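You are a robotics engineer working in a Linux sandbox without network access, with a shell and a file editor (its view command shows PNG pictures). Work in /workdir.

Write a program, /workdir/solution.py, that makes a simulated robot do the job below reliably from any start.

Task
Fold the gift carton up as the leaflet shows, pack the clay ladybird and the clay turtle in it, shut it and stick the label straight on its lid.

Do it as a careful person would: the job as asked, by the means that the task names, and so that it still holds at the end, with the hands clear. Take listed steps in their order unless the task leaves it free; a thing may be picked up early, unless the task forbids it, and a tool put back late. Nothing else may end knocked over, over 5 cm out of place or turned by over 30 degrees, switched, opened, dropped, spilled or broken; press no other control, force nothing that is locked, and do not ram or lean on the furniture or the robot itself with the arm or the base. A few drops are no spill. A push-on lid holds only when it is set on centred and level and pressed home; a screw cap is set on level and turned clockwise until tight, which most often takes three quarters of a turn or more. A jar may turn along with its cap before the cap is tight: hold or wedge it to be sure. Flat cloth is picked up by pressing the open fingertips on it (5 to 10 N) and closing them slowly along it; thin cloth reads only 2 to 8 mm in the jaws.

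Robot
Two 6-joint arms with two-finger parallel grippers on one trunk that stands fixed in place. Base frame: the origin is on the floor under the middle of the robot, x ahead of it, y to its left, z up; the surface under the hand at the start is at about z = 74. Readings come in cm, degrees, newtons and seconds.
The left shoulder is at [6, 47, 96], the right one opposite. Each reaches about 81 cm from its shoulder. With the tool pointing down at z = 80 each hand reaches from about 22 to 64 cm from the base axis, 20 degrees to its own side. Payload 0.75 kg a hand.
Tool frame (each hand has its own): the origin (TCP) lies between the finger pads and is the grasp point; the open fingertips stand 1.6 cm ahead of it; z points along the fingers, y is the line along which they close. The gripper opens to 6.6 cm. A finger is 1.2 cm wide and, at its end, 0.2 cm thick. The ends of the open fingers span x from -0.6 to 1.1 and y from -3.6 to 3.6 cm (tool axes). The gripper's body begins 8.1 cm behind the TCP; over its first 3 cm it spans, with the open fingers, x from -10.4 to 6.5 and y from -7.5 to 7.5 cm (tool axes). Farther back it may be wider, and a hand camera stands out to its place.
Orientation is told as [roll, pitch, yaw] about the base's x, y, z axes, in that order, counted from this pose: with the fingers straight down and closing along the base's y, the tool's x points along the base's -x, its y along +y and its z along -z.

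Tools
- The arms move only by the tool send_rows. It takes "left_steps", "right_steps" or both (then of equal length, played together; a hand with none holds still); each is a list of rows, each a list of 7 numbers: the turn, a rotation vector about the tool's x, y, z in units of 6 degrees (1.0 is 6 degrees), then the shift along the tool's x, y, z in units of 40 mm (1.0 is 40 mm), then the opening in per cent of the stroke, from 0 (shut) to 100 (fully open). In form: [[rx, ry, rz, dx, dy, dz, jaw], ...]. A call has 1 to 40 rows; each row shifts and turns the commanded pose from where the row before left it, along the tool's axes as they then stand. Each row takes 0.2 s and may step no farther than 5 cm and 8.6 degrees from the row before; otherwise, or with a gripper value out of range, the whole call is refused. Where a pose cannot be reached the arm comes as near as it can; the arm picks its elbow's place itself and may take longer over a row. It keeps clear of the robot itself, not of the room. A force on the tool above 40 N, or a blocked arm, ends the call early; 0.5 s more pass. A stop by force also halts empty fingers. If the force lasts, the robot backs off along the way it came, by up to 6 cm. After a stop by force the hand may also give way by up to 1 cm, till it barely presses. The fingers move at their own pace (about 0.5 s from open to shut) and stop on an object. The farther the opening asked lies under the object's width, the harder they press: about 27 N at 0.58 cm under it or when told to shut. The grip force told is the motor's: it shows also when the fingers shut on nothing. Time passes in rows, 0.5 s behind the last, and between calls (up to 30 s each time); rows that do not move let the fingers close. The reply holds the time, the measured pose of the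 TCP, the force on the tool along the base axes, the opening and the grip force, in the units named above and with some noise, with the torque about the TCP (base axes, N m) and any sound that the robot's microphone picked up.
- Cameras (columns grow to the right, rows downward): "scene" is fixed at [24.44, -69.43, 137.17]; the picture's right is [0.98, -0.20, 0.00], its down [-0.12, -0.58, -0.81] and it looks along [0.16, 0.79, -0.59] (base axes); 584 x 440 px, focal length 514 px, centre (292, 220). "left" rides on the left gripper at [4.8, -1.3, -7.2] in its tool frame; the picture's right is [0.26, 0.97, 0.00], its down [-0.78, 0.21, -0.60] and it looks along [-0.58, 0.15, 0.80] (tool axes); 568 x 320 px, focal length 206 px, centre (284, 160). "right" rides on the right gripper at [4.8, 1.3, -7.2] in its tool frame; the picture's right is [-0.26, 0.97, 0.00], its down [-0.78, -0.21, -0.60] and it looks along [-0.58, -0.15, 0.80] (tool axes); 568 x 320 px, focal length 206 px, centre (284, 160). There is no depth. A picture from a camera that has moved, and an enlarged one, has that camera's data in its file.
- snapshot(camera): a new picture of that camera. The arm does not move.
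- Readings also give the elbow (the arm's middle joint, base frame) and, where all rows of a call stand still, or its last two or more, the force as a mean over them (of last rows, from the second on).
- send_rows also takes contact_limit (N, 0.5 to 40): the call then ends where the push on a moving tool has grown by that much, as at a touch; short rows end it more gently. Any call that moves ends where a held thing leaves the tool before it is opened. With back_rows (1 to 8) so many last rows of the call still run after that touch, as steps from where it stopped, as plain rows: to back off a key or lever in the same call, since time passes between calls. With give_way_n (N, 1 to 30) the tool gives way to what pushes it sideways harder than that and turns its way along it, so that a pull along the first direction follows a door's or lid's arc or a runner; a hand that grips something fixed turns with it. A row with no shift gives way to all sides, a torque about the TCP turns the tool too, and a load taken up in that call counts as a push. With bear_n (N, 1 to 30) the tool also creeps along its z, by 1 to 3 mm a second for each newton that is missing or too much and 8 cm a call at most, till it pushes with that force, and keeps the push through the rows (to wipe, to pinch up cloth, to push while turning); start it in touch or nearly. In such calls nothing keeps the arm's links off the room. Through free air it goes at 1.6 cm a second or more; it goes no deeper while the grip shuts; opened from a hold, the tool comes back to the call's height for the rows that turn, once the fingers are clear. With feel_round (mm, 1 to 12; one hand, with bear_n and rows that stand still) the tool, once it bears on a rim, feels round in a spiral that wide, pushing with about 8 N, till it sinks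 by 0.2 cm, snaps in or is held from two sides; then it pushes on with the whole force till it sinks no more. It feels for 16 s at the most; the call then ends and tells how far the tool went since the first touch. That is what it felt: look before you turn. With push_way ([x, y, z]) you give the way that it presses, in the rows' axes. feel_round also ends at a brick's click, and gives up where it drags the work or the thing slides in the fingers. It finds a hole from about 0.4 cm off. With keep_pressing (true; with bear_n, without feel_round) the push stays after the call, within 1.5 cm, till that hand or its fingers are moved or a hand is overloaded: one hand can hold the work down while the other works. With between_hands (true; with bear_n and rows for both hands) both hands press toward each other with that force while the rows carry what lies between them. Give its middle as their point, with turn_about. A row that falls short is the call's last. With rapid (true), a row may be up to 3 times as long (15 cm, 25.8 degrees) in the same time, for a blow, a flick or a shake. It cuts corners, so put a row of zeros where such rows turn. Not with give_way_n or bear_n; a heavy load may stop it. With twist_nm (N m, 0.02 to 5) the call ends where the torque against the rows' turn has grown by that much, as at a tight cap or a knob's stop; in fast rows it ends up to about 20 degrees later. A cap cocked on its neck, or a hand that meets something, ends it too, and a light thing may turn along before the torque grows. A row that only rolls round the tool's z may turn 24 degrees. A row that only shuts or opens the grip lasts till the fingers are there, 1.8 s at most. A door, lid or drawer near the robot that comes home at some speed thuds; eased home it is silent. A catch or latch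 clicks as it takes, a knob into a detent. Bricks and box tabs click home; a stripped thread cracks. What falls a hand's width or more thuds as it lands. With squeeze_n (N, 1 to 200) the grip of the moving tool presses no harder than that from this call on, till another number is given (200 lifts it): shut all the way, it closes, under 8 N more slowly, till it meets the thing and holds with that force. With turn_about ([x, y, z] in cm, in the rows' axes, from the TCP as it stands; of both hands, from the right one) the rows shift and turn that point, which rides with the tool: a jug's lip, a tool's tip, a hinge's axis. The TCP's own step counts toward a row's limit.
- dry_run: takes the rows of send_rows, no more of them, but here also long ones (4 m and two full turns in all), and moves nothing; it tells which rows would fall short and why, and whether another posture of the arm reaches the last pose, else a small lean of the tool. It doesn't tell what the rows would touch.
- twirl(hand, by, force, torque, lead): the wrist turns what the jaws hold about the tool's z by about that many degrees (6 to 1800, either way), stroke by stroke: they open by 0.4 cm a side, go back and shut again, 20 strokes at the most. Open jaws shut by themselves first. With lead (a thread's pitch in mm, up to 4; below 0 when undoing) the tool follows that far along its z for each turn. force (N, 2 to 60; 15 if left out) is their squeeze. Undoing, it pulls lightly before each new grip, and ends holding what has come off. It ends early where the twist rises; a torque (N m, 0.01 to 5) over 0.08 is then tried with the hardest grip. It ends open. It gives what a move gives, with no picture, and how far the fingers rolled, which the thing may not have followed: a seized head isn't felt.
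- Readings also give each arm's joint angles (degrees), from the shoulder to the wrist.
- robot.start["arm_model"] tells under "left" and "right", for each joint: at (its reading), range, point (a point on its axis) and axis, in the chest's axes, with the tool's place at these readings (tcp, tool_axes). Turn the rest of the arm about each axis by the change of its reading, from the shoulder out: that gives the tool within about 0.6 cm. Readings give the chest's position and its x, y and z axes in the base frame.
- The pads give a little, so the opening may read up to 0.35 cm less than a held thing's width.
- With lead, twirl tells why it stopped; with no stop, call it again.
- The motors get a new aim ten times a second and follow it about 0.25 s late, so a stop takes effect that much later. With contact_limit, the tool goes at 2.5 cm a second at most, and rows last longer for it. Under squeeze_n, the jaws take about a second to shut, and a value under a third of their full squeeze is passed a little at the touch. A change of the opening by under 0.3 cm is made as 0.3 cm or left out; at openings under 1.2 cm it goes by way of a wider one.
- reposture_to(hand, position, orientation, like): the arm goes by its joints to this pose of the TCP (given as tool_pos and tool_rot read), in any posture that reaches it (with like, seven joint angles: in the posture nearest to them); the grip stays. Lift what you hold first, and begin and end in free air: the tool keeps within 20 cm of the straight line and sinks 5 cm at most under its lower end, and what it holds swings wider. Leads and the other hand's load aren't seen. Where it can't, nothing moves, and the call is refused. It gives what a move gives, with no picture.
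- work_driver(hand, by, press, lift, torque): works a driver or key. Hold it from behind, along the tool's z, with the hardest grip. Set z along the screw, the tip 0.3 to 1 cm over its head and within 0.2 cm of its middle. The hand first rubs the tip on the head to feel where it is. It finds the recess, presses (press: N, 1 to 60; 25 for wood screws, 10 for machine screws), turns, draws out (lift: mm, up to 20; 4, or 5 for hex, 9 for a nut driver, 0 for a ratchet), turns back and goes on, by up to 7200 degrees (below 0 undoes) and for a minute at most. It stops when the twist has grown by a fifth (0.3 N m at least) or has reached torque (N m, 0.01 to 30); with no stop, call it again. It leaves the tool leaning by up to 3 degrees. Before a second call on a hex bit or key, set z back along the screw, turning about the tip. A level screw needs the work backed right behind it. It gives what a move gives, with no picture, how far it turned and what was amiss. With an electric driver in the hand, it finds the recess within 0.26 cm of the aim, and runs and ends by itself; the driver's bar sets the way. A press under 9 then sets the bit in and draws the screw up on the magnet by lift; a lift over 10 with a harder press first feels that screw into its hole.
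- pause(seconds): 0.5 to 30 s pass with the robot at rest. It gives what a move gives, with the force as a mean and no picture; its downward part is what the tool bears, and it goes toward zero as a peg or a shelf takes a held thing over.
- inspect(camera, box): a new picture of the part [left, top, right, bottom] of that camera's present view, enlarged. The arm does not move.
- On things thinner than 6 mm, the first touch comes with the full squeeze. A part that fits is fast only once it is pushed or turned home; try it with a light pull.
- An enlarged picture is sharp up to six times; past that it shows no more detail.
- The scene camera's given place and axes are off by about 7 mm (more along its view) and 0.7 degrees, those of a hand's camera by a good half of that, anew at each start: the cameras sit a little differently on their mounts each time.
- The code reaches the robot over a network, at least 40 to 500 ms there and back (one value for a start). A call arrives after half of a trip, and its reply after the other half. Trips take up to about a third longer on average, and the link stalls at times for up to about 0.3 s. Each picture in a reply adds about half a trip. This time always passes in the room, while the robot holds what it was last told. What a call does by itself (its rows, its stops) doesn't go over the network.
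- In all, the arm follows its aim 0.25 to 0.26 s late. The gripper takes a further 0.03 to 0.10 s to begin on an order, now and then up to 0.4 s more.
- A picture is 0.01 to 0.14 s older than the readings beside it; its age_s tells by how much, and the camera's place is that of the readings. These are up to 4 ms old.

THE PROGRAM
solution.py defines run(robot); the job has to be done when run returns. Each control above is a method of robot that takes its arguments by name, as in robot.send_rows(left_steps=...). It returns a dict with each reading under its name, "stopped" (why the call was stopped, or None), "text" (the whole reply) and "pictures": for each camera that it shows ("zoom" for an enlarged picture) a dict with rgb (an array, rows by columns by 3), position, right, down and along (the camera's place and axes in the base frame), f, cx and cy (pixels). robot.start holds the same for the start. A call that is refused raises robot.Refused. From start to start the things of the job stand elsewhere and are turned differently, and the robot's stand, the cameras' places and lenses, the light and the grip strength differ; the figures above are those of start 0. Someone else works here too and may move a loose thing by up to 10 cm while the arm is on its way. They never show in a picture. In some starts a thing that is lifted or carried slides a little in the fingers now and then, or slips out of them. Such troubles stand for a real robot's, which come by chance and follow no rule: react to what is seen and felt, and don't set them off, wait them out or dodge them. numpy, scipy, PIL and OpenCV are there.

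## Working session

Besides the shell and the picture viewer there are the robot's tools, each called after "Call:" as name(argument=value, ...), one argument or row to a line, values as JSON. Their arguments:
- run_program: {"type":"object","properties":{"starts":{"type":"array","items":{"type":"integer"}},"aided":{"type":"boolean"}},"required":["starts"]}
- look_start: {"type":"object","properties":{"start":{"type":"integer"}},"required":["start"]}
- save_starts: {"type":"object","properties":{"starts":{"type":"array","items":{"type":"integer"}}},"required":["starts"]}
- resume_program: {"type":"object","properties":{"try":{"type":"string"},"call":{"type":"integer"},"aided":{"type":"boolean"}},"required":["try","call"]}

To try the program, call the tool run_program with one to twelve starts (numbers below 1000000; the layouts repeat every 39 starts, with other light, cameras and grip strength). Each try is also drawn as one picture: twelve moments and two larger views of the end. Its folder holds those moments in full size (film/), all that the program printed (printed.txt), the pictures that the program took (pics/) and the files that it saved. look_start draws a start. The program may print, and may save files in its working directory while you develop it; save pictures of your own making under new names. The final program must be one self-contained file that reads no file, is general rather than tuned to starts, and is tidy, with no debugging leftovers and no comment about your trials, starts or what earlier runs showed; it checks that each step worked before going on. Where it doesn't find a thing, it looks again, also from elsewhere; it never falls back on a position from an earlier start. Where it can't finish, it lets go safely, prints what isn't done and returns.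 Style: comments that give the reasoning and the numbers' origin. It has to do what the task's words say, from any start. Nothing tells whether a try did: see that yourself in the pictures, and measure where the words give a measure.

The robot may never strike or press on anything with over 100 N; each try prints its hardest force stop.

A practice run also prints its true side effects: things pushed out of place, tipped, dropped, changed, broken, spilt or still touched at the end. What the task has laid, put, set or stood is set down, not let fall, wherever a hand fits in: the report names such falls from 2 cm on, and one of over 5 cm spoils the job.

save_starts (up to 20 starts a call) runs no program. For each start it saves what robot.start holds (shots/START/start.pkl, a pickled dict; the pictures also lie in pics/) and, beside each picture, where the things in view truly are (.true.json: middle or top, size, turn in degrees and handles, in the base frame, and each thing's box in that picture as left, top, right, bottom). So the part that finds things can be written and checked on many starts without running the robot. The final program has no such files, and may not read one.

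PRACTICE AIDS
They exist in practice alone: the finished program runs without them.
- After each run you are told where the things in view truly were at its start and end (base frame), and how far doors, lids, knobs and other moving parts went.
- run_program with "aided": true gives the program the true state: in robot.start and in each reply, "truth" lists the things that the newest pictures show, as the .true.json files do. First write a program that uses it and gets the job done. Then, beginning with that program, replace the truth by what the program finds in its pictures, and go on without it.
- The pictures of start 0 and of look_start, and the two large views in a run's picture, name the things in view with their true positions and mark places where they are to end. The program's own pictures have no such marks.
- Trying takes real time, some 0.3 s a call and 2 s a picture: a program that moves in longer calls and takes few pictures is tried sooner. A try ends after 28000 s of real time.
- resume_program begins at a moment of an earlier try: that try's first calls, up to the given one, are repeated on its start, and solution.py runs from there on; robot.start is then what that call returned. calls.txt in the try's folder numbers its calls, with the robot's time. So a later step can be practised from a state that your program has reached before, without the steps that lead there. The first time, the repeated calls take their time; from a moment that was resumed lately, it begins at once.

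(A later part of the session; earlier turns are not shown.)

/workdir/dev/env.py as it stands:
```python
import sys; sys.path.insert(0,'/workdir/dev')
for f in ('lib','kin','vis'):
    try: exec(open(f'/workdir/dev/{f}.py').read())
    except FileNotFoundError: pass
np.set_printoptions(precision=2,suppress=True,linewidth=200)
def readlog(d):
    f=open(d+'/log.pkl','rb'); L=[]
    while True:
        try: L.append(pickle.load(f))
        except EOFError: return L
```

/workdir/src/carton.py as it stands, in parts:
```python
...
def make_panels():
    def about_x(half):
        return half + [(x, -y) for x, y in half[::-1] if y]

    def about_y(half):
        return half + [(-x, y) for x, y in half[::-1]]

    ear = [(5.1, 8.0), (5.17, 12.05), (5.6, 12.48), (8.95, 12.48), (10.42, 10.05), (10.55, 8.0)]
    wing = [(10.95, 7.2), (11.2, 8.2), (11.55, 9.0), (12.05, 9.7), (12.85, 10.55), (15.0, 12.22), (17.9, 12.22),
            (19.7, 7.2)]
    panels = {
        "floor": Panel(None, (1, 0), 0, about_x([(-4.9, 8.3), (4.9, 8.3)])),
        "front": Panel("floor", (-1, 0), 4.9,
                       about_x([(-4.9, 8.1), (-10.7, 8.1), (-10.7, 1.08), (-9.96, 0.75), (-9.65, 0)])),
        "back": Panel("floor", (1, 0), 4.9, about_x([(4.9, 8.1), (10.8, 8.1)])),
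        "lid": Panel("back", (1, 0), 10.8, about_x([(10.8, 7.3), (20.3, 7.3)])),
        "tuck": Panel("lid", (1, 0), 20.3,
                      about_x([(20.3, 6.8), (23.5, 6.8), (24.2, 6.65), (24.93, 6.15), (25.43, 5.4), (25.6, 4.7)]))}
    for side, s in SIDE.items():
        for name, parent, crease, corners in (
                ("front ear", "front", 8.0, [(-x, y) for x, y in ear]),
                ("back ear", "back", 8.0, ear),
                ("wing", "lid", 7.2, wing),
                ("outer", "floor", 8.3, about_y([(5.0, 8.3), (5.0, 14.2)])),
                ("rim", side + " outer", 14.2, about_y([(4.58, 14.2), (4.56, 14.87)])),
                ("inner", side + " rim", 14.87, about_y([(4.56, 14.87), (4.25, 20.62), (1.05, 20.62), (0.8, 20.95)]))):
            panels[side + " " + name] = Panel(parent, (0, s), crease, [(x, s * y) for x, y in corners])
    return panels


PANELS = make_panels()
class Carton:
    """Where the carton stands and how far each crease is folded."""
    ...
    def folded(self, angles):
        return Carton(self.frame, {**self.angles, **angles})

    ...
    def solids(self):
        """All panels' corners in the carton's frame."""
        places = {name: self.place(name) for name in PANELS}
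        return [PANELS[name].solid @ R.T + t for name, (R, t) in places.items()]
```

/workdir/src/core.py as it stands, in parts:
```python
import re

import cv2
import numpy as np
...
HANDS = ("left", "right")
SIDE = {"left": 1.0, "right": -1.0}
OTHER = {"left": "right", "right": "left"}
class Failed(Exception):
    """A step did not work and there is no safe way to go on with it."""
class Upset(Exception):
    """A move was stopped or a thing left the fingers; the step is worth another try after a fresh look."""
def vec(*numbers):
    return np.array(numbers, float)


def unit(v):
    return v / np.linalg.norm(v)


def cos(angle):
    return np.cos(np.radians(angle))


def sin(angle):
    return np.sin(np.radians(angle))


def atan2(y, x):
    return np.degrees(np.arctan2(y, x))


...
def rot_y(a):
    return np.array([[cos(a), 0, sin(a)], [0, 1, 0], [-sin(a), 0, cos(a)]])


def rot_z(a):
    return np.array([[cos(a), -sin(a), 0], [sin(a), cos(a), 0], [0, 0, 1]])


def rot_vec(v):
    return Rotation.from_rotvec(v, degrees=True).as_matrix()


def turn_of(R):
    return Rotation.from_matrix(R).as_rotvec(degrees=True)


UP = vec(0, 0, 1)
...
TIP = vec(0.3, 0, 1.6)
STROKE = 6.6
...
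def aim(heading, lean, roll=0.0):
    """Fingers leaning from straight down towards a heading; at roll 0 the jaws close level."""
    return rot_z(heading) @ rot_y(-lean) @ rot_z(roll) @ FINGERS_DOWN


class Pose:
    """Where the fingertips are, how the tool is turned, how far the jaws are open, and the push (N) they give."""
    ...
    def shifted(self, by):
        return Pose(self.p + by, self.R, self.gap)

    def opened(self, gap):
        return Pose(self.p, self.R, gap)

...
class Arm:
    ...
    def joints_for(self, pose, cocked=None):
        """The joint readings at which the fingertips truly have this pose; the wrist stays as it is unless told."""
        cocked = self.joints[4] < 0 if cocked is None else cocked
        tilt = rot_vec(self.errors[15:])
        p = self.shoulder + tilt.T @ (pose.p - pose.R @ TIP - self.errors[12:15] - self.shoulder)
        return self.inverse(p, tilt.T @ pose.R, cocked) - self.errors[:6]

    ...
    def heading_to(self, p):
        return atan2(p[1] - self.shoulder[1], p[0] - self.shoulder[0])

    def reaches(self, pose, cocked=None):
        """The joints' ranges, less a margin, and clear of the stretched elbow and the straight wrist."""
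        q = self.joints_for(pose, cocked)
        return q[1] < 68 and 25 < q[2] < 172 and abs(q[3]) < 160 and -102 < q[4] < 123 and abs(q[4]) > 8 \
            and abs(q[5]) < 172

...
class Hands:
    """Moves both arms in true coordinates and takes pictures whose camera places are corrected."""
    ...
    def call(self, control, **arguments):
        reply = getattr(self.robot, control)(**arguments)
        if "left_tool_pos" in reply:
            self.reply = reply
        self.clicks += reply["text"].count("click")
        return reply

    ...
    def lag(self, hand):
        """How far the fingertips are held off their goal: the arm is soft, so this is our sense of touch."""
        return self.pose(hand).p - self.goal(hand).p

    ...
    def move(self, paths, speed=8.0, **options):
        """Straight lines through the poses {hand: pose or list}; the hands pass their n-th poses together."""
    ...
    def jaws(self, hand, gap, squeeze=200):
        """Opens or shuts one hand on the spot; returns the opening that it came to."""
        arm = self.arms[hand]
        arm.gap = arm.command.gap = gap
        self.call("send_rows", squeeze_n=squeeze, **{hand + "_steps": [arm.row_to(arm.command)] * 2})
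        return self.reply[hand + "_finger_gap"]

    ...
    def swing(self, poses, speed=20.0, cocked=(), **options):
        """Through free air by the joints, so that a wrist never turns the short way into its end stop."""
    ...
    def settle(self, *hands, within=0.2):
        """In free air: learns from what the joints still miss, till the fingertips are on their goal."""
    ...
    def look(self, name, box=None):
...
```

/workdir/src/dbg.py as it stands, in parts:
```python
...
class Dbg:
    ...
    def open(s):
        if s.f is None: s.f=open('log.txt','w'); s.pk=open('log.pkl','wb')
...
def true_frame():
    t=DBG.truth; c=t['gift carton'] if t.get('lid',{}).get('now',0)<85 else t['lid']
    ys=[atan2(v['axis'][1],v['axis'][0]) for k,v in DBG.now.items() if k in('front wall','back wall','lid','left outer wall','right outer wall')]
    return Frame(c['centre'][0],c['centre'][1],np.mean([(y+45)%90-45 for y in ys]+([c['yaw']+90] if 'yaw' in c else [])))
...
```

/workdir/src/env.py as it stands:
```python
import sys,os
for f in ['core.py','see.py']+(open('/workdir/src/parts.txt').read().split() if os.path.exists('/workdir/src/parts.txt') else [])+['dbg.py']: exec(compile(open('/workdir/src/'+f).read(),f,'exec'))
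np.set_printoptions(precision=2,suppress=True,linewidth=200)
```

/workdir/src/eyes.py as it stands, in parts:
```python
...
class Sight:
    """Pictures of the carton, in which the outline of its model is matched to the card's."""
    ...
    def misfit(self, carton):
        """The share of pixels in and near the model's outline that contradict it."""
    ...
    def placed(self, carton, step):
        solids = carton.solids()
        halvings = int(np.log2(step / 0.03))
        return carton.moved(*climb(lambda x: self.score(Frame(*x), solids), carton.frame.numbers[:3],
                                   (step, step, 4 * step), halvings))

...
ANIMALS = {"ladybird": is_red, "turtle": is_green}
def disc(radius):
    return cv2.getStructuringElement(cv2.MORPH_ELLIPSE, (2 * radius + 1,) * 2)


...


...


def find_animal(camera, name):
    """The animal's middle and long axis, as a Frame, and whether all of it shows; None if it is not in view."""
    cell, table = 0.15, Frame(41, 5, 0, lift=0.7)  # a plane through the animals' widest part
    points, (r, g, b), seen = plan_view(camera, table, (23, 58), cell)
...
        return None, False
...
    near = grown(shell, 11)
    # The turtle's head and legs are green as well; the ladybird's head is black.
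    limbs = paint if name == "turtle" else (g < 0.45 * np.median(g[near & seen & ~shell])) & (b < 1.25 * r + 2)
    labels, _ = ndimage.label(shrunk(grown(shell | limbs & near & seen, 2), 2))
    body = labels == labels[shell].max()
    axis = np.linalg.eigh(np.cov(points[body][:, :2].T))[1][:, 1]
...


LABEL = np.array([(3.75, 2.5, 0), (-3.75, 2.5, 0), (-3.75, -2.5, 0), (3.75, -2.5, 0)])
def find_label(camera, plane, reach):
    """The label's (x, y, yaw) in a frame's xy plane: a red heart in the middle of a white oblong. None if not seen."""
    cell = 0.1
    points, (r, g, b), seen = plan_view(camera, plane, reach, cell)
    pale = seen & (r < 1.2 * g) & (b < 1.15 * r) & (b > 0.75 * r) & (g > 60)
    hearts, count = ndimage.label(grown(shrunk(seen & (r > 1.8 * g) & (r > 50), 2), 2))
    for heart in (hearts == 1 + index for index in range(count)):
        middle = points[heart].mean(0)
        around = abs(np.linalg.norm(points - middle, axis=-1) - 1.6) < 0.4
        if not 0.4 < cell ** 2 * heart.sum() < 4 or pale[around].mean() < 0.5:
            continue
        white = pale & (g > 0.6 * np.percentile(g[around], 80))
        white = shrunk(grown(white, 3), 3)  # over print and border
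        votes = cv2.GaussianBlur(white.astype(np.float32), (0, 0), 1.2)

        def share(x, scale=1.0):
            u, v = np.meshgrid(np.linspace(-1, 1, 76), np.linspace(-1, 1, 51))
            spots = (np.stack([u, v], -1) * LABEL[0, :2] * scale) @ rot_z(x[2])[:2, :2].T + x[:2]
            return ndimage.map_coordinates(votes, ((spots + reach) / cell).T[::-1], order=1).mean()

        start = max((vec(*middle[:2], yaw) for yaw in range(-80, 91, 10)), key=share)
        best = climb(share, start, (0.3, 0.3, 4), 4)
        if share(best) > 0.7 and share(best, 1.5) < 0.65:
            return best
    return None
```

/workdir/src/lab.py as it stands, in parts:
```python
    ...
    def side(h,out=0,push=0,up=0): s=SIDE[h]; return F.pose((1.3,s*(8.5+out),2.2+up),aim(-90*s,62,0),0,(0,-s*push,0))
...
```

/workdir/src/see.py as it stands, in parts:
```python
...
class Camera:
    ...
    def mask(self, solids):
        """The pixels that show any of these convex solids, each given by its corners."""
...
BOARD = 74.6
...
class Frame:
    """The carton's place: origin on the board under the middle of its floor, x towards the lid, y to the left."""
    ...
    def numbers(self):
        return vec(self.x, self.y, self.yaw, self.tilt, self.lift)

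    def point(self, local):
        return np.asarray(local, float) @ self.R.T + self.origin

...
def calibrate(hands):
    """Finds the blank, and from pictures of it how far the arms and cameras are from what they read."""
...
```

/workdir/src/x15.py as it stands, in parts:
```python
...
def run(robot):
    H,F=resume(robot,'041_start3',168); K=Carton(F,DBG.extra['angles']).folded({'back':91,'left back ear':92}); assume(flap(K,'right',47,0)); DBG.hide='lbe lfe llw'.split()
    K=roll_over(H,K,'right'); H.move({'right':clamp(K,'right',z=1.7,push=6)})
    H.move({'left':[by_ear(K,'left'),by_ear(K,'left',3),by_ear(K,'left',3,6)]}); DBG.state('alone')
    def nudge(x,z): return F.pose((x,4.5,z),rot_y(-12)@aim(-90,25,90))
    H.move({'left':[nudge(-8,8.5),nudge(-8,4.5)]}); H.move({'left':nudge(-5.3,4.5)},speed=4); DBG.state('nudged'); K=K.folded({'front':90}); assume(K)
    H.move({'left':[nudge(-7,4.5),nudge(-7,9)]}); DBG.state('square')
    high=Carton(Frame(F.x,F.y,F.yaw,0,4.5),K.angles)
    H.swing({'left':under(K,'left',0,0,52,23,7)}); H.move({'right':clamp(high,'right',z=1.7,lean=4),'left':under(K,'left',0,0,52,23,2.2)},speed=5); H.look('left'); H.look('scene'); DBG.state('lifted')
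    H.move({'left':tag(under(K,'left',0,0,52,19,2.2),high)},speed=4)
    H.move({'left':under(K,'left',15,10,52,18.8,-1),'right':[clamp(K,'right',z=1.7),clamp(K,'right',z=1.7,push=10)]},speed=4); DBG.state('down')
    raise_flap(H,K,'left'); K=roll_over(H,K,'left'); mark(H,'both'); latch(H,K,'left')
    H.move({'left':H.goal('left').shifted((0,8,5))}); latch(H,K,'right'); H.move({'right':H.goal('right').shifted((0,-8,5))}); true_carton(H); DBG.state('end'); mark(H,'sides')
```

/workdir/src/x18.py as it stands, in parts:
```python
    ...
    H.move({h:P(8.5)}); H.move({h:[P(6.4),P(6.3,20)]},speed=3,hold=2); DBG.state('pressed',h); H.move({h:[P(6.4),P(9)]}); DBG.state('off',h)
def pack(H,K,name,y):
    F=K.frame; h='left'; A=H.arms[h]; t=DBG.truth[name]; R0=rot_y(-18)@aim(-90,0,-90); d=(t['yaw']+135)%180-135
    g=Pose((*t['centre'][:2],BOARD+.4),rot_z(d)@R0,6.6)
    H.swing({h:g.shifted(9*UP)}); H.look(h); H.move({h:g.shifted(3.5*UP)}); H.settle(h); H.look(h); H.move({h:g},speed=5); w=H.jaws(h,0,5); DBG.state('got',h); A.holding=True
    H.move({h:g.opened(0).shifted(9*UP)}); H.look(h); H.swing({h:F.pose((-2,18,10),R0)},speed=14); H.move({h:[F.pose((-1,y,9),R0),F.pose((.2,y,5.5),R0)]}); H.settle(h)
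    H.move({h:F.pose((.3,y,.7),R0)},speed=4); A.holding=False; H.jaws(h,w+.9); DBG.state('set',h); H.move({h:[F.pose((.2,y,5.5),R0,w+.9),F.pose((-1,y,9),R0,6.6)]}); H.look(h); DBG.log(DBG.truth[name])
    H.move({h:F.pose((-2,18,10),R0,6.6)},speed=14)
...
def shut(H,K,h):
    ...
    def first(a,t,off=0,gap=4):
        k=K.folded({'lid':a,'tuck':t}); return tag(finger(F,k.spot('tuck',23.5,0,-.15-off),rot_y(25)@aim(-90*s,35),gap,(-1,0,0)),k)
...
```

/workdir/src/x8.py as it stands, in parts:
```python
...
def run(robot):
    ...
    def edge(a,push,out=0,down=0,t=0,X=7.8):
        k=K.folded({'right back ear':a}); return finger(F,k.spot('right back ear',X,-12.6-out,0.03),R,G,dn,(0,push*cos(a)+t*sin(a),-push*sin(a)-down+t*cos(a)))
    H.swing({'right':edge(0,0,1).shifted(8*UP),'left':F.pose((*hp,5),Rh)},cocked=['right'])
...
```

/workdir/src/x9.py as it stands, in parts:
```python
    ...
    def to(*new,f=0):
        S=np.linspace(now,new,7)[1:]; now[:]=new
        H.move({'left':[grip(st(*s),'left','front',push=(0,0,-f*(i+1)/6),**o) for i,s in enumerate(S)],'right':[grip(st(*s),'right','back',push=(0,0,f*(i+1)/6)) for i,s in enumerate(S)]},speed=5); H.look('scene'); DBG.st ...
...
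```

```bash
cd /workdir/src && python3 - <<'E'
s=open('eyes.py').read()
a=s.index("    areas = cell ** 2 * np.bincount"); b=s.index("    near = cv2.dilate(shell")
s=s[:a]+'''    # Either shell covers about 12 square cm, and has board or card all round it where the wooden table has not.
    shells = [labels == 1 + index for index in range(count)]
    shells = [shell for shell in shells if 4 < cell ** 2 * shell.sum() < 28
              and (b > 0.85 * g)[seen & grown(shell, 13) & ~grown(shell, 7)].mean() > 0.7]
    if not shells:
        return None, False
    shell = max(shells, key=np.sum)
'''+s[b:]
s=s.replace("cv2.dilate(shell.astype(np.uint8), disc(11)) > 0","grown(shell, 11)")
s=s.replace("""    whole = seen[cv2.dilate(body.astype(np.uint8), disc(2)) > 0].all()
    return Frame(*points[body][:, :2].mean(0), atan2(axis[1], axis[0])), whole""","""    return Frame(*table.point(points[body].mean(0))[:2], atan2(axis[1], axis[0])), seen[grown(body, 2)].all()""")
s=s.replace('''def find_animal(''','''def grown(mask, radius):
    return cv2.dilate(mask.astype(np.uint8), disc(radius)) > 0


def shrunk(mask, radius):
    return ~grown(~mask, radius)


def find_animal(''')
s=s.replace("""    paint = cv2.morphologyEx((ANIMALS[name](r, g, b) & seen).astype(np.uint8), cv2.MORPH_CLOSE, disc(3))
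    labels, count = ndimage.label(cv2.morphologyEx(paint, cv2.MORPH_OPEN, disc(4)))""","""    paint = shrunk(grown(ANIMALS[name](r, g, b) & seen, 3), 3)
    labels, count = ndimage.label(grown(shrunk(paint, 4), 4))""")
s=s.replace("paint > 0 if name","paint if name").replace("cv2.morphologyEx((shell | limbs & near & seen).astype(np.uint8), cv2.MORPH_CLOSE, disc(2))","shrunk(grown(shell | limbs & near & seen, 2), 2)")
s=s.replace("""ndimage.label(cv2.morphologyEx((seen & (r > 1.8 * g) & (r > 50)).astype(np.uint8),
                                                   cv2.MORPH_OPEN, disc(2)))""","ndimage.label(grown(shrunk(seen & (r > 1.8 * g) & (r > 50), 2), 2))")
s=s.replace("cv2.morphologyEx(white.astype(np.uint8), cv2.MORPH_CLOSE, disc(3))","shrunk(grown(white, 3), 3)")
open('eyes.py','w').write(s)
E
sed -i "s/; print({tuple(pickle.*//; s/if k\[2\] is False: print.*/pass/; s/t\['tilt'\]); P/t['tilt'] if t['tilt']!=3 else -3); P/" /tmp/v2.py; python3 /tmp/v2.py 2>&1 | cut -c1-700 | tail -4; cp /tmp/v1.py ../dev/v1.py
```

```text
218 l True [0.1 0.2] 0 | 218 t True [ 0.2 -0. ] 2 | 222 l True [0.1 0.2] 3 | 222 t True [ 0.2 -0.1] 2 | 226 t False [ 0.2 -0.1] 1 | 233 l True [ 0.5 -0.2] -11 | 237 t True [0.2 0.1] 0 | 241 t True [0.2 0.2] -1 | 252 l False [0.2 0. ] 3 | 252 t True [-0.5 -0.2] -7 | 0.02551746368408203
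383 None | 390 [ 0.04 -0.29  0.25] | 393 [-0.01  0.05  2.5 ] | 396 [-0.05  0.41 -0.25] | 404 [-0.21 -0.12  4.  ] | 406 [ 0.05 -0.09  0.  ] | 409 [-0.19 -0.13 -1.75] | 411 None | 413 None | 415 [ 0.06 -0.11 -0.25] | 346 [-0.13 -0.06 -0.75] | 
{('ladybird', True, True): 93, ('turtle', True, True): 85, ('label', True, None): 87, ('turtle', True, None): 32, ('label', True, True): 30, ('ladybird', True, None): 24}
```

```bash
cd /workdir/src && cat > bench.py <<'E'


# ---------------------------------------------------------------------------------------------
# What all steps share
# ---------------------------------------------------------------------------------------------

STAND_FACE, STAND_TOP = 18.0, 83.3  # the robot's own stand, which overhangs the board
ONE_CARD = 0.1  # the jaws read 0.2 to 0.3 cm on one card, 0.9 on a double wall and 0 on nothing


def tool(back, camera):
    """The tool's axes, from the direction in which the wrist lies and the side that the camera is on."""
    z = -unit(vec(*back))
    x = unit(vec(*camera) - z * (z @ vec(*camera)))
    return np.stack([x, np.cross(z, x), z], 1)


def finger(frame, point, R, gap, side, push=(0, 0, 0)):
    """The pose that puts one fingertip, the one on the given side, at a point of the frame."""
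    y = R[:, 1] * np.sign(R[:, 1] @ vec(*side))
    return frame.pose(vec(*point) - y * gap / 2, R, gap, push)


def require(condition, trouble):
    if not condition:
        raise Upset(trouble)


class Bench:
    """The hands, and what is known of the things on the board."""

    def __init__(self, robot):
        self.hands = Hands(robot)
        self.carton = None
        self.place = None  # where the carton is to be worked on
        self.animals = {}
        self.done = set()
        self.sight = None, None

    def lookout(self, hand):
        """High beside the carton, clear of the upright lid, with the box in view between the open fingers."""
        s, frame = SIDE[hand], self.carton.frame
        return Pose((np.clip(frame.x, 30, 40), np.clip(frame.y, -8, 16) + 18.4 * s, BOARD + 21.7), aim(-90 * s, 15), STROKE)

    def survey(self, loose=(), free=HANDS):
        """Looks where the carton is and how the loose creases stand, with the hands that are free."""
        hands = self.hands
        if self.sight[0] is not hands.reply:
            hands.swing({hand: self.lookout(hand) for hand in free}, hold=2)
            self.sight = hands.reply, Sight([hands.look(hand) for hand in free])
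        return self.match(self.sight[1], loose)

    def match(self, sight, loose=()):
        carton = sight.carton(self.carton, loose)
        require(sight.misfit(carton) < 0.2, "the carton does not look as it should")
        self.carton = carton
        return carton

    def glance(self, hand):
        """A last look before a hand takes hold: someone may have moved the carton meanwhile."""
        sight = Sight([self.hands.look(hand)])
        found = sight.placed(self.carton, 4.0)
        moved = np.linalg.norm(found.frame.origin - self.carton.frame.origin) > 1.5
        require(not (moved and sight.misfit(found) < 0.5 * sight.misfit(self.carton) - 0.02), "the carton was moved")

    def fold(self, angles):
        self.carton = self.carton.folded(angles)
        return self.carton

    def view_of(self, hand, point, height):
        """A picture from so high above a point, which shows just over the fingertips."""
        arm = self.hands.arms[hand]
        for lean in range(-10, 41, 5):
            R = aim(arm.heading_to(point), lean)
            ray = R @ vec(-sin(16), 0, cos(16))
            pose = Pose(point + ray * height / ray[2] - R @ (arm.mount[0] - TIP), R, STROKE)
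            if arm.reaches(pose, False) and arm.joints_for(pose, False)[2] > 50:
                break
        self.hands.swing({hand: pose}, hold=2)
        return self.hands.look(hand)

    def press_floor(self, hand, x, y):
        """Holds the carton down with shut fingertips; the hand leans out as far as the arm's reach asks."""
        s, frame = SIDE[hand], self.carton.frame
        for lean in range(25, 55, 3):
            R = rot_y(-8) @ aim(-90 * s, lean, -90 * s)
            if self.hands.arms[hand].joints_for(frame.pose((x, y, 0.4), R), False)[2] > 70:
                break
        self.hands.swing({hand: frame.pose(vec(x, y, 6.4) - 4 * R[:, 2], R)})
        self.hands.move({hand: [frame.pose((x, y, 1.5), R), frame.pose((x, y, 0.4), R),
                                frame.pose((x, y, 0.4), R, 0, -22 * UP)]}, speed=6)

    def take_hold(self, hand, pose_for, least=ONE_CARD):
        """Comes down over upright card and grips it; pose_for(gap, out) gives the poses."""
        self.hands.move({hand: pose_for(3, 5)})
        self.hands.settle(hand)
        self.hands.move({hand: pose_for(3, 0)}, speed=5)
        require(self.hands.jaws(hand, 0) > least, "the jaws missed the card")

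    def back_off(self):
        """Opens the hands a little, draws them out along their fingers, then lifts them."""
        hands = self.hands
        for arm in hands.arms.values():
            arm.holding = False
        for hand in HANDS:
            goal = hands.goal(hand)
            if goal.p[2] < BOARD + 21:
                eased = goal.opened(min(max(goal.gap, hands.pose(hand).gap) + 2, STROKE))
                out = eased.shifted(-6 * goal.R[:, 2] + UP)
                try:
                    hands.move({hand: [goal.opened(goal.gap), eased, out, out.shifted(vec(0, 5 * SIDE[hand], 6))]}, speed=5)
                except Upset:
                    continue
        self.sight = None, None

    def attempt(self, step, *arguments):
        """Each step begins with a fresh look and leaves out what is done, so it can simply be tried again."""
        for _ in range(4):
            try:
                return step(self, *arguments)
            except (Upset, self.hands.robot.Refused) as upset:
                trouble = str(upset)
                self.back_off()
        raise Failed(trouble)


def drag(bench, z, to):
    """Slides the flat or the shut carton under two fingertips: they grip card better than the board does."""
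    hand = "left" if bench.carton.frame.y + to.y > 0 else "right"
    R = aim(-50 * SIDE[hand], 25)

    def on(frame, up=0.0, push=0.0):
        return frame.pose((0, 0, z + up), R, STROKE, -push * UP)

    start = bench.carton.frame
    bench.hands.swing({hand: on(start, 5)})
    bench.hands.move({hand: [on(start), on(start, 0, 8), on(to, 0, 8), on(to), on(to, 5)]}, speed=4)
    bench.carton = Carton(to, bench.carton.angles)
    return bench.survey()
E
cat > animals.py <<'E'


# ---------------------------------------------------------------------------------------------
# The animals
# ---------------------------------------------------------------------------------------------

# Balls (middle from the fingertips, radius) round the ends of the gripper's rail, its camera and the bracket opposite.
HAND_BALLS = [((0, 6, -10.6), 3.0), ((0, -6, -10.6), 3.0), ((4.7, 0, -9.8), 2.5), ((-9, 0, -13), 3.5)]
SEAT = 2.6  # the animals sit side by side, this far from the middle of the floor


def seek_animal(bench, name):
    """Looks from close above, first where the animal was last seen or the scene camera sees it, then all over."""
    def clues():
        yield bench.animals.get(name)
        yield find_animal(bench.hands.look("scene"), name)[0]
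        for x, y in ((45, 28), (33, 33), (45, 42), (33, 50), (50, 14), (35, 12)):
            yield find_animal(bench.view_of("left", vec(x, y, BOARD), 34), name)[0]

    for clue in clues():
        for _ in range(2):
            if clue:
                clue, whole = find_animal(bench.view_of("left", clue.origin, 24), name)
                if whole:
                    bench.animals[name] = clue
                    return clue
    raise Failed(f"the {name} was not found")


def upright(yaw, lean=18.0):
    """Jaws across an animal that points this way; the lean keeps the camera off the lid inside the box."""
    return rot_z(yaw) @ rot_y(-lean) @ aim(-90, 0, -90)


def room_for_hand(bench, pose):
    """How near the gripper's body comes to the carton, or to the 3 cm that the robot keeps from its stand."""
    card = np.concatenate([np.linspace(solid, np.roll(solid, 1, 0), 5).reshape(-1, 3) for solid in bench.carton.solids()])
    card = bench.carton.frame.point(card)
    room = []
    for middle, radius in HAND_BALLS:
        p = pose.p + pose.R @ middle
        room += [np.hypot(max(p[0] - STAND_FACE, 0), max(p[2] - STAND_TOP, 0)) - radius - 3,
                 np.linalg.norm(card - p, axis=1).min() - radius]
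    return min(room)


def animal_grip(bench, name):
    """The (yaw, lean) nearest to square across the animal at which the arm reaches and the hand has room."""
    animal, arm = bench.animals[name], bench.hands.arms["left"]
    other = next(place for key, place in bench.animals.items() if key != name)

    def cost(choice):
        turn, lean = choice
        pose = Pose(animal.point((0, 0, 0.4)), upright(animal.yaw + turn, lean))
        if not (arm.reaches(pose, False) and arm.reaches(pose.shifted(7 * UP), False)):
            return 1e6
        beside = min(np.linalg.norm(pose.p + s * 3.5 * pose.R[:, 1] - other.origin) for s in (1, -1)) - 3.2
        return abs((turn + 90) % 180 - 90) + 1.5 * abs(lean - 18) + 0.05 * abs((animal.yaw + turn + 180) % 360 - 180) \
            - 40 * min(room_for_hand(bench, pose), 0) - 40 * min(beside, 0)

    turn, lean = min(((half + skew, lean) for half in (0, 180) for skew in range(-45, 46, 15)
                      for lean in (18, 8, 28, 0, 36)), key=cost)
    return animal.yaw + turn, lean


def pick_up(bench, name):
    """Takes an animal with 5 N, for clay; returns its width in the jaws."""
    hands = bench.hands
    animal = seek_animal(bench, name)
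    R = upright(*animal_grip(bench, name))
    hands.swing({"left": Pose(animal.point((0, 0, 7.4)), R, STROKE)}, hold=2)
    closer, _ = find_animal(hands.look("left"), name)
    bench.animals[name] = closer or animal
    require(closer and np.linalg.norm(closer.origin - animal.origin) < 1.2, f"the {name} was moved")
    grip = Pose(closer.point((0, 0, 0.4)), R, STROKE)
    hands.move({"left": grip.shifted(3 * UP)})
    hands.settle("left")
    hands.move({"left": grip}, speed=5)
    width = hands.jaws("left", 0, squeeze=5)
    require(width > 2.5, f"the jaws missed the {name}")
    hands.arms["left"].holding = True
    hands.move({"left": grip.opened(0).shifted(3 * UP)})
    return width


def set_down(bench, name, pose, width):
    hands = bench.hands
    hands.move({"left": pose}, speed=4)
    require(hands.pose("left").gap > 2, f"the {name} slipped out")
    hands.arms["left"].holding = False
    hands.jaws("left", min(width + 0.9, STROKE))
    hands.move({"left": hands.goal("left").shifted(5 * UP)})


def in_the_way(bench, point):
    """Under the left flap at the working place, or where the left hand's body sweeps low beside it."""
    x, y, _ = bench.place.local(point)
    return -12 < x < 8.5 and y < 31 or -14 < x < 13 and y < 25


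def clear_the_way(bench, name):
    if not in_the_way(bench, seek_animal(bench, name).origin):
        return
    other = next(place for key, place in bench.animals.items() if key != name)
    spots = [bench.place.point((x, y, 0.5)) for x, y in ((15, 28), (12, 35), (3, 36))]
    spot = max(spots, key=lambda spot: min(np.linalg.norm(spot - other.origin), 9))
    width = pick_up(bench, name)
    there = Pose(spot, upright(0))
    bench.hands.swing({"left": there.shifted(3 * UP)}, speed=12)
    set_down(bench, name, there, width)
    bench.animals[name] = Frame(*spot[:2], 0)
    bench.hands.move({"left": there.shifted(10 * UP).opened(STROKE)})


def in_the_box(bench, name):
    """The animal's place in the box as seen from above it, or None."""
    frame = bench.carton.frame
    bench.hands.swing({"left": frame.pose((-2, 10, 11), upright(0), STROKE)})
    bench.hands.move({"left": frame.pose((-1.5, 1, 10), upright(0), STROKE)}, hold=2)
    animal, _ = find_animal(bench.hands.look("left"), name)
    bench.hands.move({"left": frame.pose((-2, 16, 11), upright(0), STROKE)}, speed=14)
    local = frame.local(animal.origin) if animal else None
    return local if animal and abs(local[0]) < 4.5 and abs(local[1]) < 7.5 else None


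def pack(bench, name):
    hands = bench.hands
    frame = bench.survey(["lid"]).frame
    y = SEAT if bench.done & set(ANIMALS) else -SEAT
    width = pick_up(bench, name)
    # Low as far as the box, so that a slip is no fall to speak of, then just over its 6.2 cm wall.
    R = upright(0)
    hands.swing({"left": frame.pose((1, 22, 3.5), R)}, speed=12)
    hands.move({"left": [frame.pose((-1, 14, 7.6), R), frame.pose((-1, y, 7.6), R), frame.pose((0.2, y, 4.5), R)]}, speed=10)
    set_down(bench, name, frame.pose((0.3, y, 0.7), R), width)
    hands.move({"left": frame.pose((-1.5, y, 10), R, STROKE)}, hold=2)
    animal, _ = find_animal(hands.look("left"), name)
    hands.move({"left": frame.pose((-2, 18, 11), R, STROKE)}, speed=14)
    require(animal and np.linalg.norm(frame.local(animal.origin) - (0.3, y, 0)) < 2, f"the {name} is not in its place")
    bench.animals[name] = animal
    bench.done.add(name)
E
python3 - <<'E'
s=open('/workdir/src/animals.py').read(); a=s.index('def in_the_box'); b=s.index('def pack('); open('/workdir/src/animals.py','w').write(s[:a]+s[b:])
E
cat > fold.py <<'E'


# ---------------------------------------------------------------------------------------------
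# Leaflet, step 2: front and back wall
#
# A crease springs back by about 22 degrees and a good quarter of the fold. So each is folded far
# past the angle at which it is to stand.
# ---------------------------------------------------------------------------------------------

WALLS = ["front", "back"]


def wall_grip(carton, wall, gap=0.0, out=0.0):
    """The right hand takes the back wall and the left the front wall, from the side and clear of the flaps."""
    s, slant, high, camera = (-1, 36, 4.3, 1) if wall == "back" else (1, 34, 4.6, -1)
    flat = PANELS[wall].out
    up = carton.place(wall)[0] @ flat
    back = cos(slant) * vec(0, s, 0) + sin(slant) * up
    return carton.frame.pose(carton.spot(wall, flat[0] * (4.9 + high), s * 6.5) + out * back, tool(back, camera * up), gap)


def pry_up_back_wall(bench):
    """Flat card offers no grip. With the floor held down, the right hand's lower finger pushes on an ear's cut edge
    and lifts it by friction; under the bent ear it then wedges the wall up, and rolls into a grip on it."""
    hands, carton = bench.hands, bench.carton
    frame, ear, left = carton.frame, "right back ear", hands.arms["left"]
    middle = frame.point((1.5, 1, 0))
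    lean = np.interp(np.linalg.norm((middle - left.shoulder)[:2]), (40, 62), (8, 28))

    def holder(z=0.4, push=(0, 0, 0)):
        return frame.pose((1.5, 1, z), aim(left.heading_to(middle), lean, -90), 0, push)

    def edge(angle, push=0.0, out=0.0, down=0.0, lift=0.0, x=7.8):
        force = (0, push * cos(angle) + lift * sin(angle), lift * cos(angle) - push * sin(angle) - down)
        return finger(frame, carton.folded({ear: angle}).spot(ear, x, -12.6 - out, 0.03), aim(72, 60, 90), STROKE, -UP, force)

    raised = carton.folded({"back": 62, ear: 0})
    flat = aim(72, 62, 90)
    roll = turn_of(flat.T @ frame.R.T @ wall_grip(raised, "back").R)

    def wedge(angle):
        late = np.interp(angle, (20, 62), (0, 1))
        point = carton.folded({"back": angle}).spot("back", 9.8 - 0.6 * late, -7.3 + 0.8 * late, 0.05 - 0.003 * angle)
        lift, push = 0.2 * min(angle, 20), 8 * max(0, 1 - angle / 20)
        return finger(frame, point, flat @ rot_vec(np.interp(angle, (15, 62), (0, 1)) * roll), STROKE,
                      (sin(angle), 0, -cos(angle)), (-lift * sin(angle), push, lift * cos(angle)))

    hands.swing({"right": edge(0, out=1).shifted(8 * UP), "left": holder(5)}, cocked=["right"], hold=1)
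    bench.glance("right")
    hands.move({"right": edge(0, out=1).shifted(1.5 * UP), "left": holder(1.5)})
    hands.settle(*HANDS, within=0.12)
    hands.move({"left": [holder(), holder(push=(0, 0, -24))]}, speed=3)
    hands.move({"right": [edge(0, out=0.6), edge(0, down=1), edge(0, 7, down=2)],
                "left": [hands.goal("left")] * 2 + [holder(push=(0, -3, -24))]}, speed=2)
    for angle in (20, 40):
        hands.move({"right": [edge(angle - 10, 7, lift=min(angle - 10, 20) / 10), edge(angle, 7, lift=2)]}, speed=2)
        require(hands.lag("right") @ frame.R[:, 1] < 1.5, "the finger slipped off the ear's edge")
    hands.move({"right": [edge(35, 2), edge(30, out=0.8)], "left": holder(push=(0, 0, -24))}, speed=3)
    hands.move({"right": [edge(10, out=0.8), edge(0, out=0.6, down=1), edge(0, 1, out=-1, x=8.5)]}, speed=3)
    hands.move({"right": [wedge(0).shifted(frame.R @ vec(-0.3, -1.6, 0)), wedge(0)],
                "left": [hands.goal("left"), holder(push=(0, -4, -24))]}, speed=3)
    for angles in ((5, 10, 15, 20), (30, 40, 50, 62)):
        hands.move({"right": [wedge(angle) for angle in angles], "left": holder(push=(0, 0, -24))}, speed=3)
    hands.move({"right": wall_grip(raised, "back")}, speed=2, hold=2)
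    require(hands.pose("right").gap > ONE_CARD, "the jaws missed the back wall")
    bench.carton = raised
    hands.move({"left": [holder(), holder(8)]})


def overfold_walls(bench):
    """In the air, each hand rolls its wall to the crease's stop (135 degrees; the grips give by 15 more)."""
    hands, start, place = bench.hands, bench.carton.frame, bench.place

    def stage(back, front, tilt, lift, yaw, x=39.0, y=place.y):
        """39 cm out, the hands' bodies clear the robot's stand."""
        return Carton(Frame(x, y, yaw, tilt, lift), {"back": back, "front": front})

    hands.swing({"left": place.pose((0, 20, 22), aim(-60, 50), STROKE)}, cocked=["left"])
    # First out from under the stand's overhang, then up, and round so that the front wall faces the left hand.
    clear = start.yaw, max(start.x, 33), start.y
    now = [34, 0, 8, 7, -22, 39]
    stages = stage(62, 0, 0, 0, *clear), stage(40, 0, -15, 4, *clear), stage(34, 0, 0, 7, *clear), stage(*now)
    hands.move({"right": [wall_grip(carton, "back") for carton in stages]}, speed=4)
    require(hands.pose("right").gap > ONE_CARD, "the blank slipped out")
    hands.swing({"left": wall_grip(stage(*now), "front", STROKE, 8)}, cocked=["left"])
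    hands.move({"left": wall_grip(stage(*now), "front", STROKE)}, speed=5)
    hands.move({"left": wall_grip(stage(*now), "front")}, speed=2, hold=2)

    def both_to(*goals):
        stages = []
        for goal in goals:
            stages += [stage(*numbers) for numbers in np.linspace(now, goal, 7)[1:]]
            now[:] = goal
        hands.move({"left": [wall_grip(carton, "front") for carton in stages],
                    "right": [wall_grip(carton, "back") for carton in stages]}, speed=4)

    # The card takes its set over some seconds.
    both_to((34, 80, 0, 7, -15, 39), (34, 150, -4, 7, -5, 39))
    hands.call("pause", seconds=10)
    both_to((34, 75, -4, 7, -5, 39), (90, 72, 15, 3, 0, 39), (150, 68, 55, 2, 0, 39))
    hands.call("pause", seconds=10)
    both_to((82, 84, 0, 2.5, 0, 39), (78, 82, 0, 2.5, 0, place.x), (78, 82, 0, 0, 0, place.x))
    bench.carton = stage(*now)
    for hand, wall in (("left", "front"), ("right", "back")):
        out = wall_grip(bench.carton, wall, 4, 6)
        hands.move({hand: [wall_grip(bench.carton, wall, 4), out, out.shifted(vec(0, 3 * SIDE[hand], 8))]}, speed=6)


def fold_walls(bench):
    carton = bench.survey(WALLS)
    x, y, yaw = carton.frame.numbers[:3]
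    if not (27 < x < 41 and -7 < y < 17 and abs(yaw) < 8):
        drag(bench, 0.4, bench.place)
    pry_up_back_wall(bench)
    overfold_walls(bench)
    require(min(bench.survey(WALLS).angles[wall] for wall in WALLS) > 58, "a wall does not stand")


# ---------------------------------------------------------------------------------------------
# Step 3: the ears
# ---------------------------------------------------------------------------------------------

def fold_ear(bench, hand, wall):
    """One finger sweeps the ear round; the other comes behind the wall, and they pinch the two nearly flat."""
    hands, carton = bench.hands, bench.carton
    s, d, ear = SIDE[hand], PANELS[wall].out[0], f"{hand} {wall} ear"

    def at(angle, gap=0.0, r=2.9, off=-0.5, out=0.0):
        point = carton.folded({ear: angle}).spot(ear, d * 7.2, s * (8 + r), off) + out * vec(0, 0.8 * s, 0.8)
        # Rolled at first, so that the tip and not the finger's flank meets the leaning ear.
        return finger(carton.frame, point, aim(-90 * s, 58, d * s * np.interp(angle, (30, 90), (25, 0))), gap, (-d, 0, 0))

    def pinch(gap, y):
        return finger(carton.frame, carton.spot(wall, d * 7.2, s * y, -0.15), aim(-90 * s, 58), gap, (d, 0, 0))

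    hands.swing({hand: at(0, off=-2.3, out=5).shifted(3 * UP)}, cocked=[hand])
    hands.move({hand: at(0, off=-2.3, out=3)})
    hands.settle(hand)
    hands.move({hand: [at(0, off=-2.3), at(30), at(55, 1, 3.4, 0), at(70, 3, 3.3, 0), at(90, 5.5, 3.1, -0.2)]}, speed=5)
    hands.move({hand: [at(110, 5.5, off=-0.2), at(130, 5, off=-0.2), pinch(2.8, 5.8), pinch(0.9, 5.6)]}, speed=3.5, hold=2)
    hands.call("pause", seconds=4)
    hands.move({hand: [at(130, 5, off=-0.2), at(100, 5.5, off=-0.4), at(95, 5.5, off=-0.4, out=6)]}, speed=6)
    bench.fold({ear: 98})


def fold_ears(bench, hand):
    hands, other = bench.hands, OTHER[hand]
    ears = {wall: f"{hand} {wall} ear" for wall in WALLS}
    bench.survey(WALLS)
    bench.press_floor(other, 0, 1.5 * SIDE[hand])
    bench.survey(WALLS, [hand])
    for wall, ear in ears.items():
        if bench.carton.angles[ear] < 60:
            fold_ear(bench, hand, wall)
    bench.back_off()
    require(min(bench.survey(WALLS + list(ears.values())).angles[ear] for ear in ears.values()) >= 60, "an ear is not in")
    bench.fold(dict.fromkeys(ears.values(), 98))


# ---------------------------------------------------------------------------------------------
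# Steps 4 and 5: the side walls
#
# A side's rim only gets over the ears, and its tab into the slot, while front and back wall stand
# within 7 degrees of upright; by themselves they lean more. The first side's pinch holds them so.
# ---------------------------------------------------------------------------------------------

def ear_grip(carton, wall, gap=0.0, out=0.0, push=0.0):
    """The left hand on a folded ear: pushing that down sets its wall upright. The lean clears the lid."""
    x, y, lean = (7.6, 10.9, carton.angles["back"] - 53) if wall == "back" else (-7.9, 11.2, 106 - carton.angles["front"])
    return carton.frame.pose(carton.spot(f"left {wall} ear", x, y) + out * UP,
                             tool((-sin(lean), 0, cos(lean)), (-1, 0, 0)), gap, -push * UP)


def flap(carton, hand, angle, curl):
    """The side flap raised and curled over; of its two upper creases the rim's gives first."""
    rim = min(max(curl - 10, curl / 2), 82)
    return carton.folded({hand + " outer": angle, hand + " rim": rim, hand + " inner": curl - rim})


def under_flap(carton, hand, angle, curl, lean, r, off):
    s = SIDE[hand]
    return finger(carton.frame, flap(carton, hand, angle, curl).spot(hand + " inner", -2, s * r, off),
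                  rot_y(angle / 8 - 12) @ aim(-90 * s, lean, 90 * s), 4, (0, s, 0))


def raise_flap(bench, hand):
    """With a finger under it, the flap goes up to 85 degrees; it then stays at about 47."""
    up = (30, 15, 50, 18.6, -0.3), (60, 15, 48, 18.4, -0.2), (85, 15, 46, 18.4, -0.2)
    away = (60, 0, 45, 18.4, -0.2), (40, 0, 48, 18.8, -0.5), (40, 0, 48, 23, -0.5), (45, 0, 45, 25, 0)
    bench.hands.move({hand: [under_flap(bench.carton, hand, *numbers) for numbers in up]}, speed=5)
    bench.hands.move({hand: [under_flap(bench.carton, hand, *numbers) for numbers in away]})
    bench.fold({hand + " outer": 47})


def steep(hand, lean):
    return rot_y(-13) @ aim(-90 * SIDE[hand], lean, -90 * SIDE[hand])


def side_clamp(carton, hand, gap=0.0, z=1.7, push=0.0, lean=2.0):
    """Low on the double wall: pinched higher up, the tab digs into the floor short of its slot."""
    R = steep(hand, lean)
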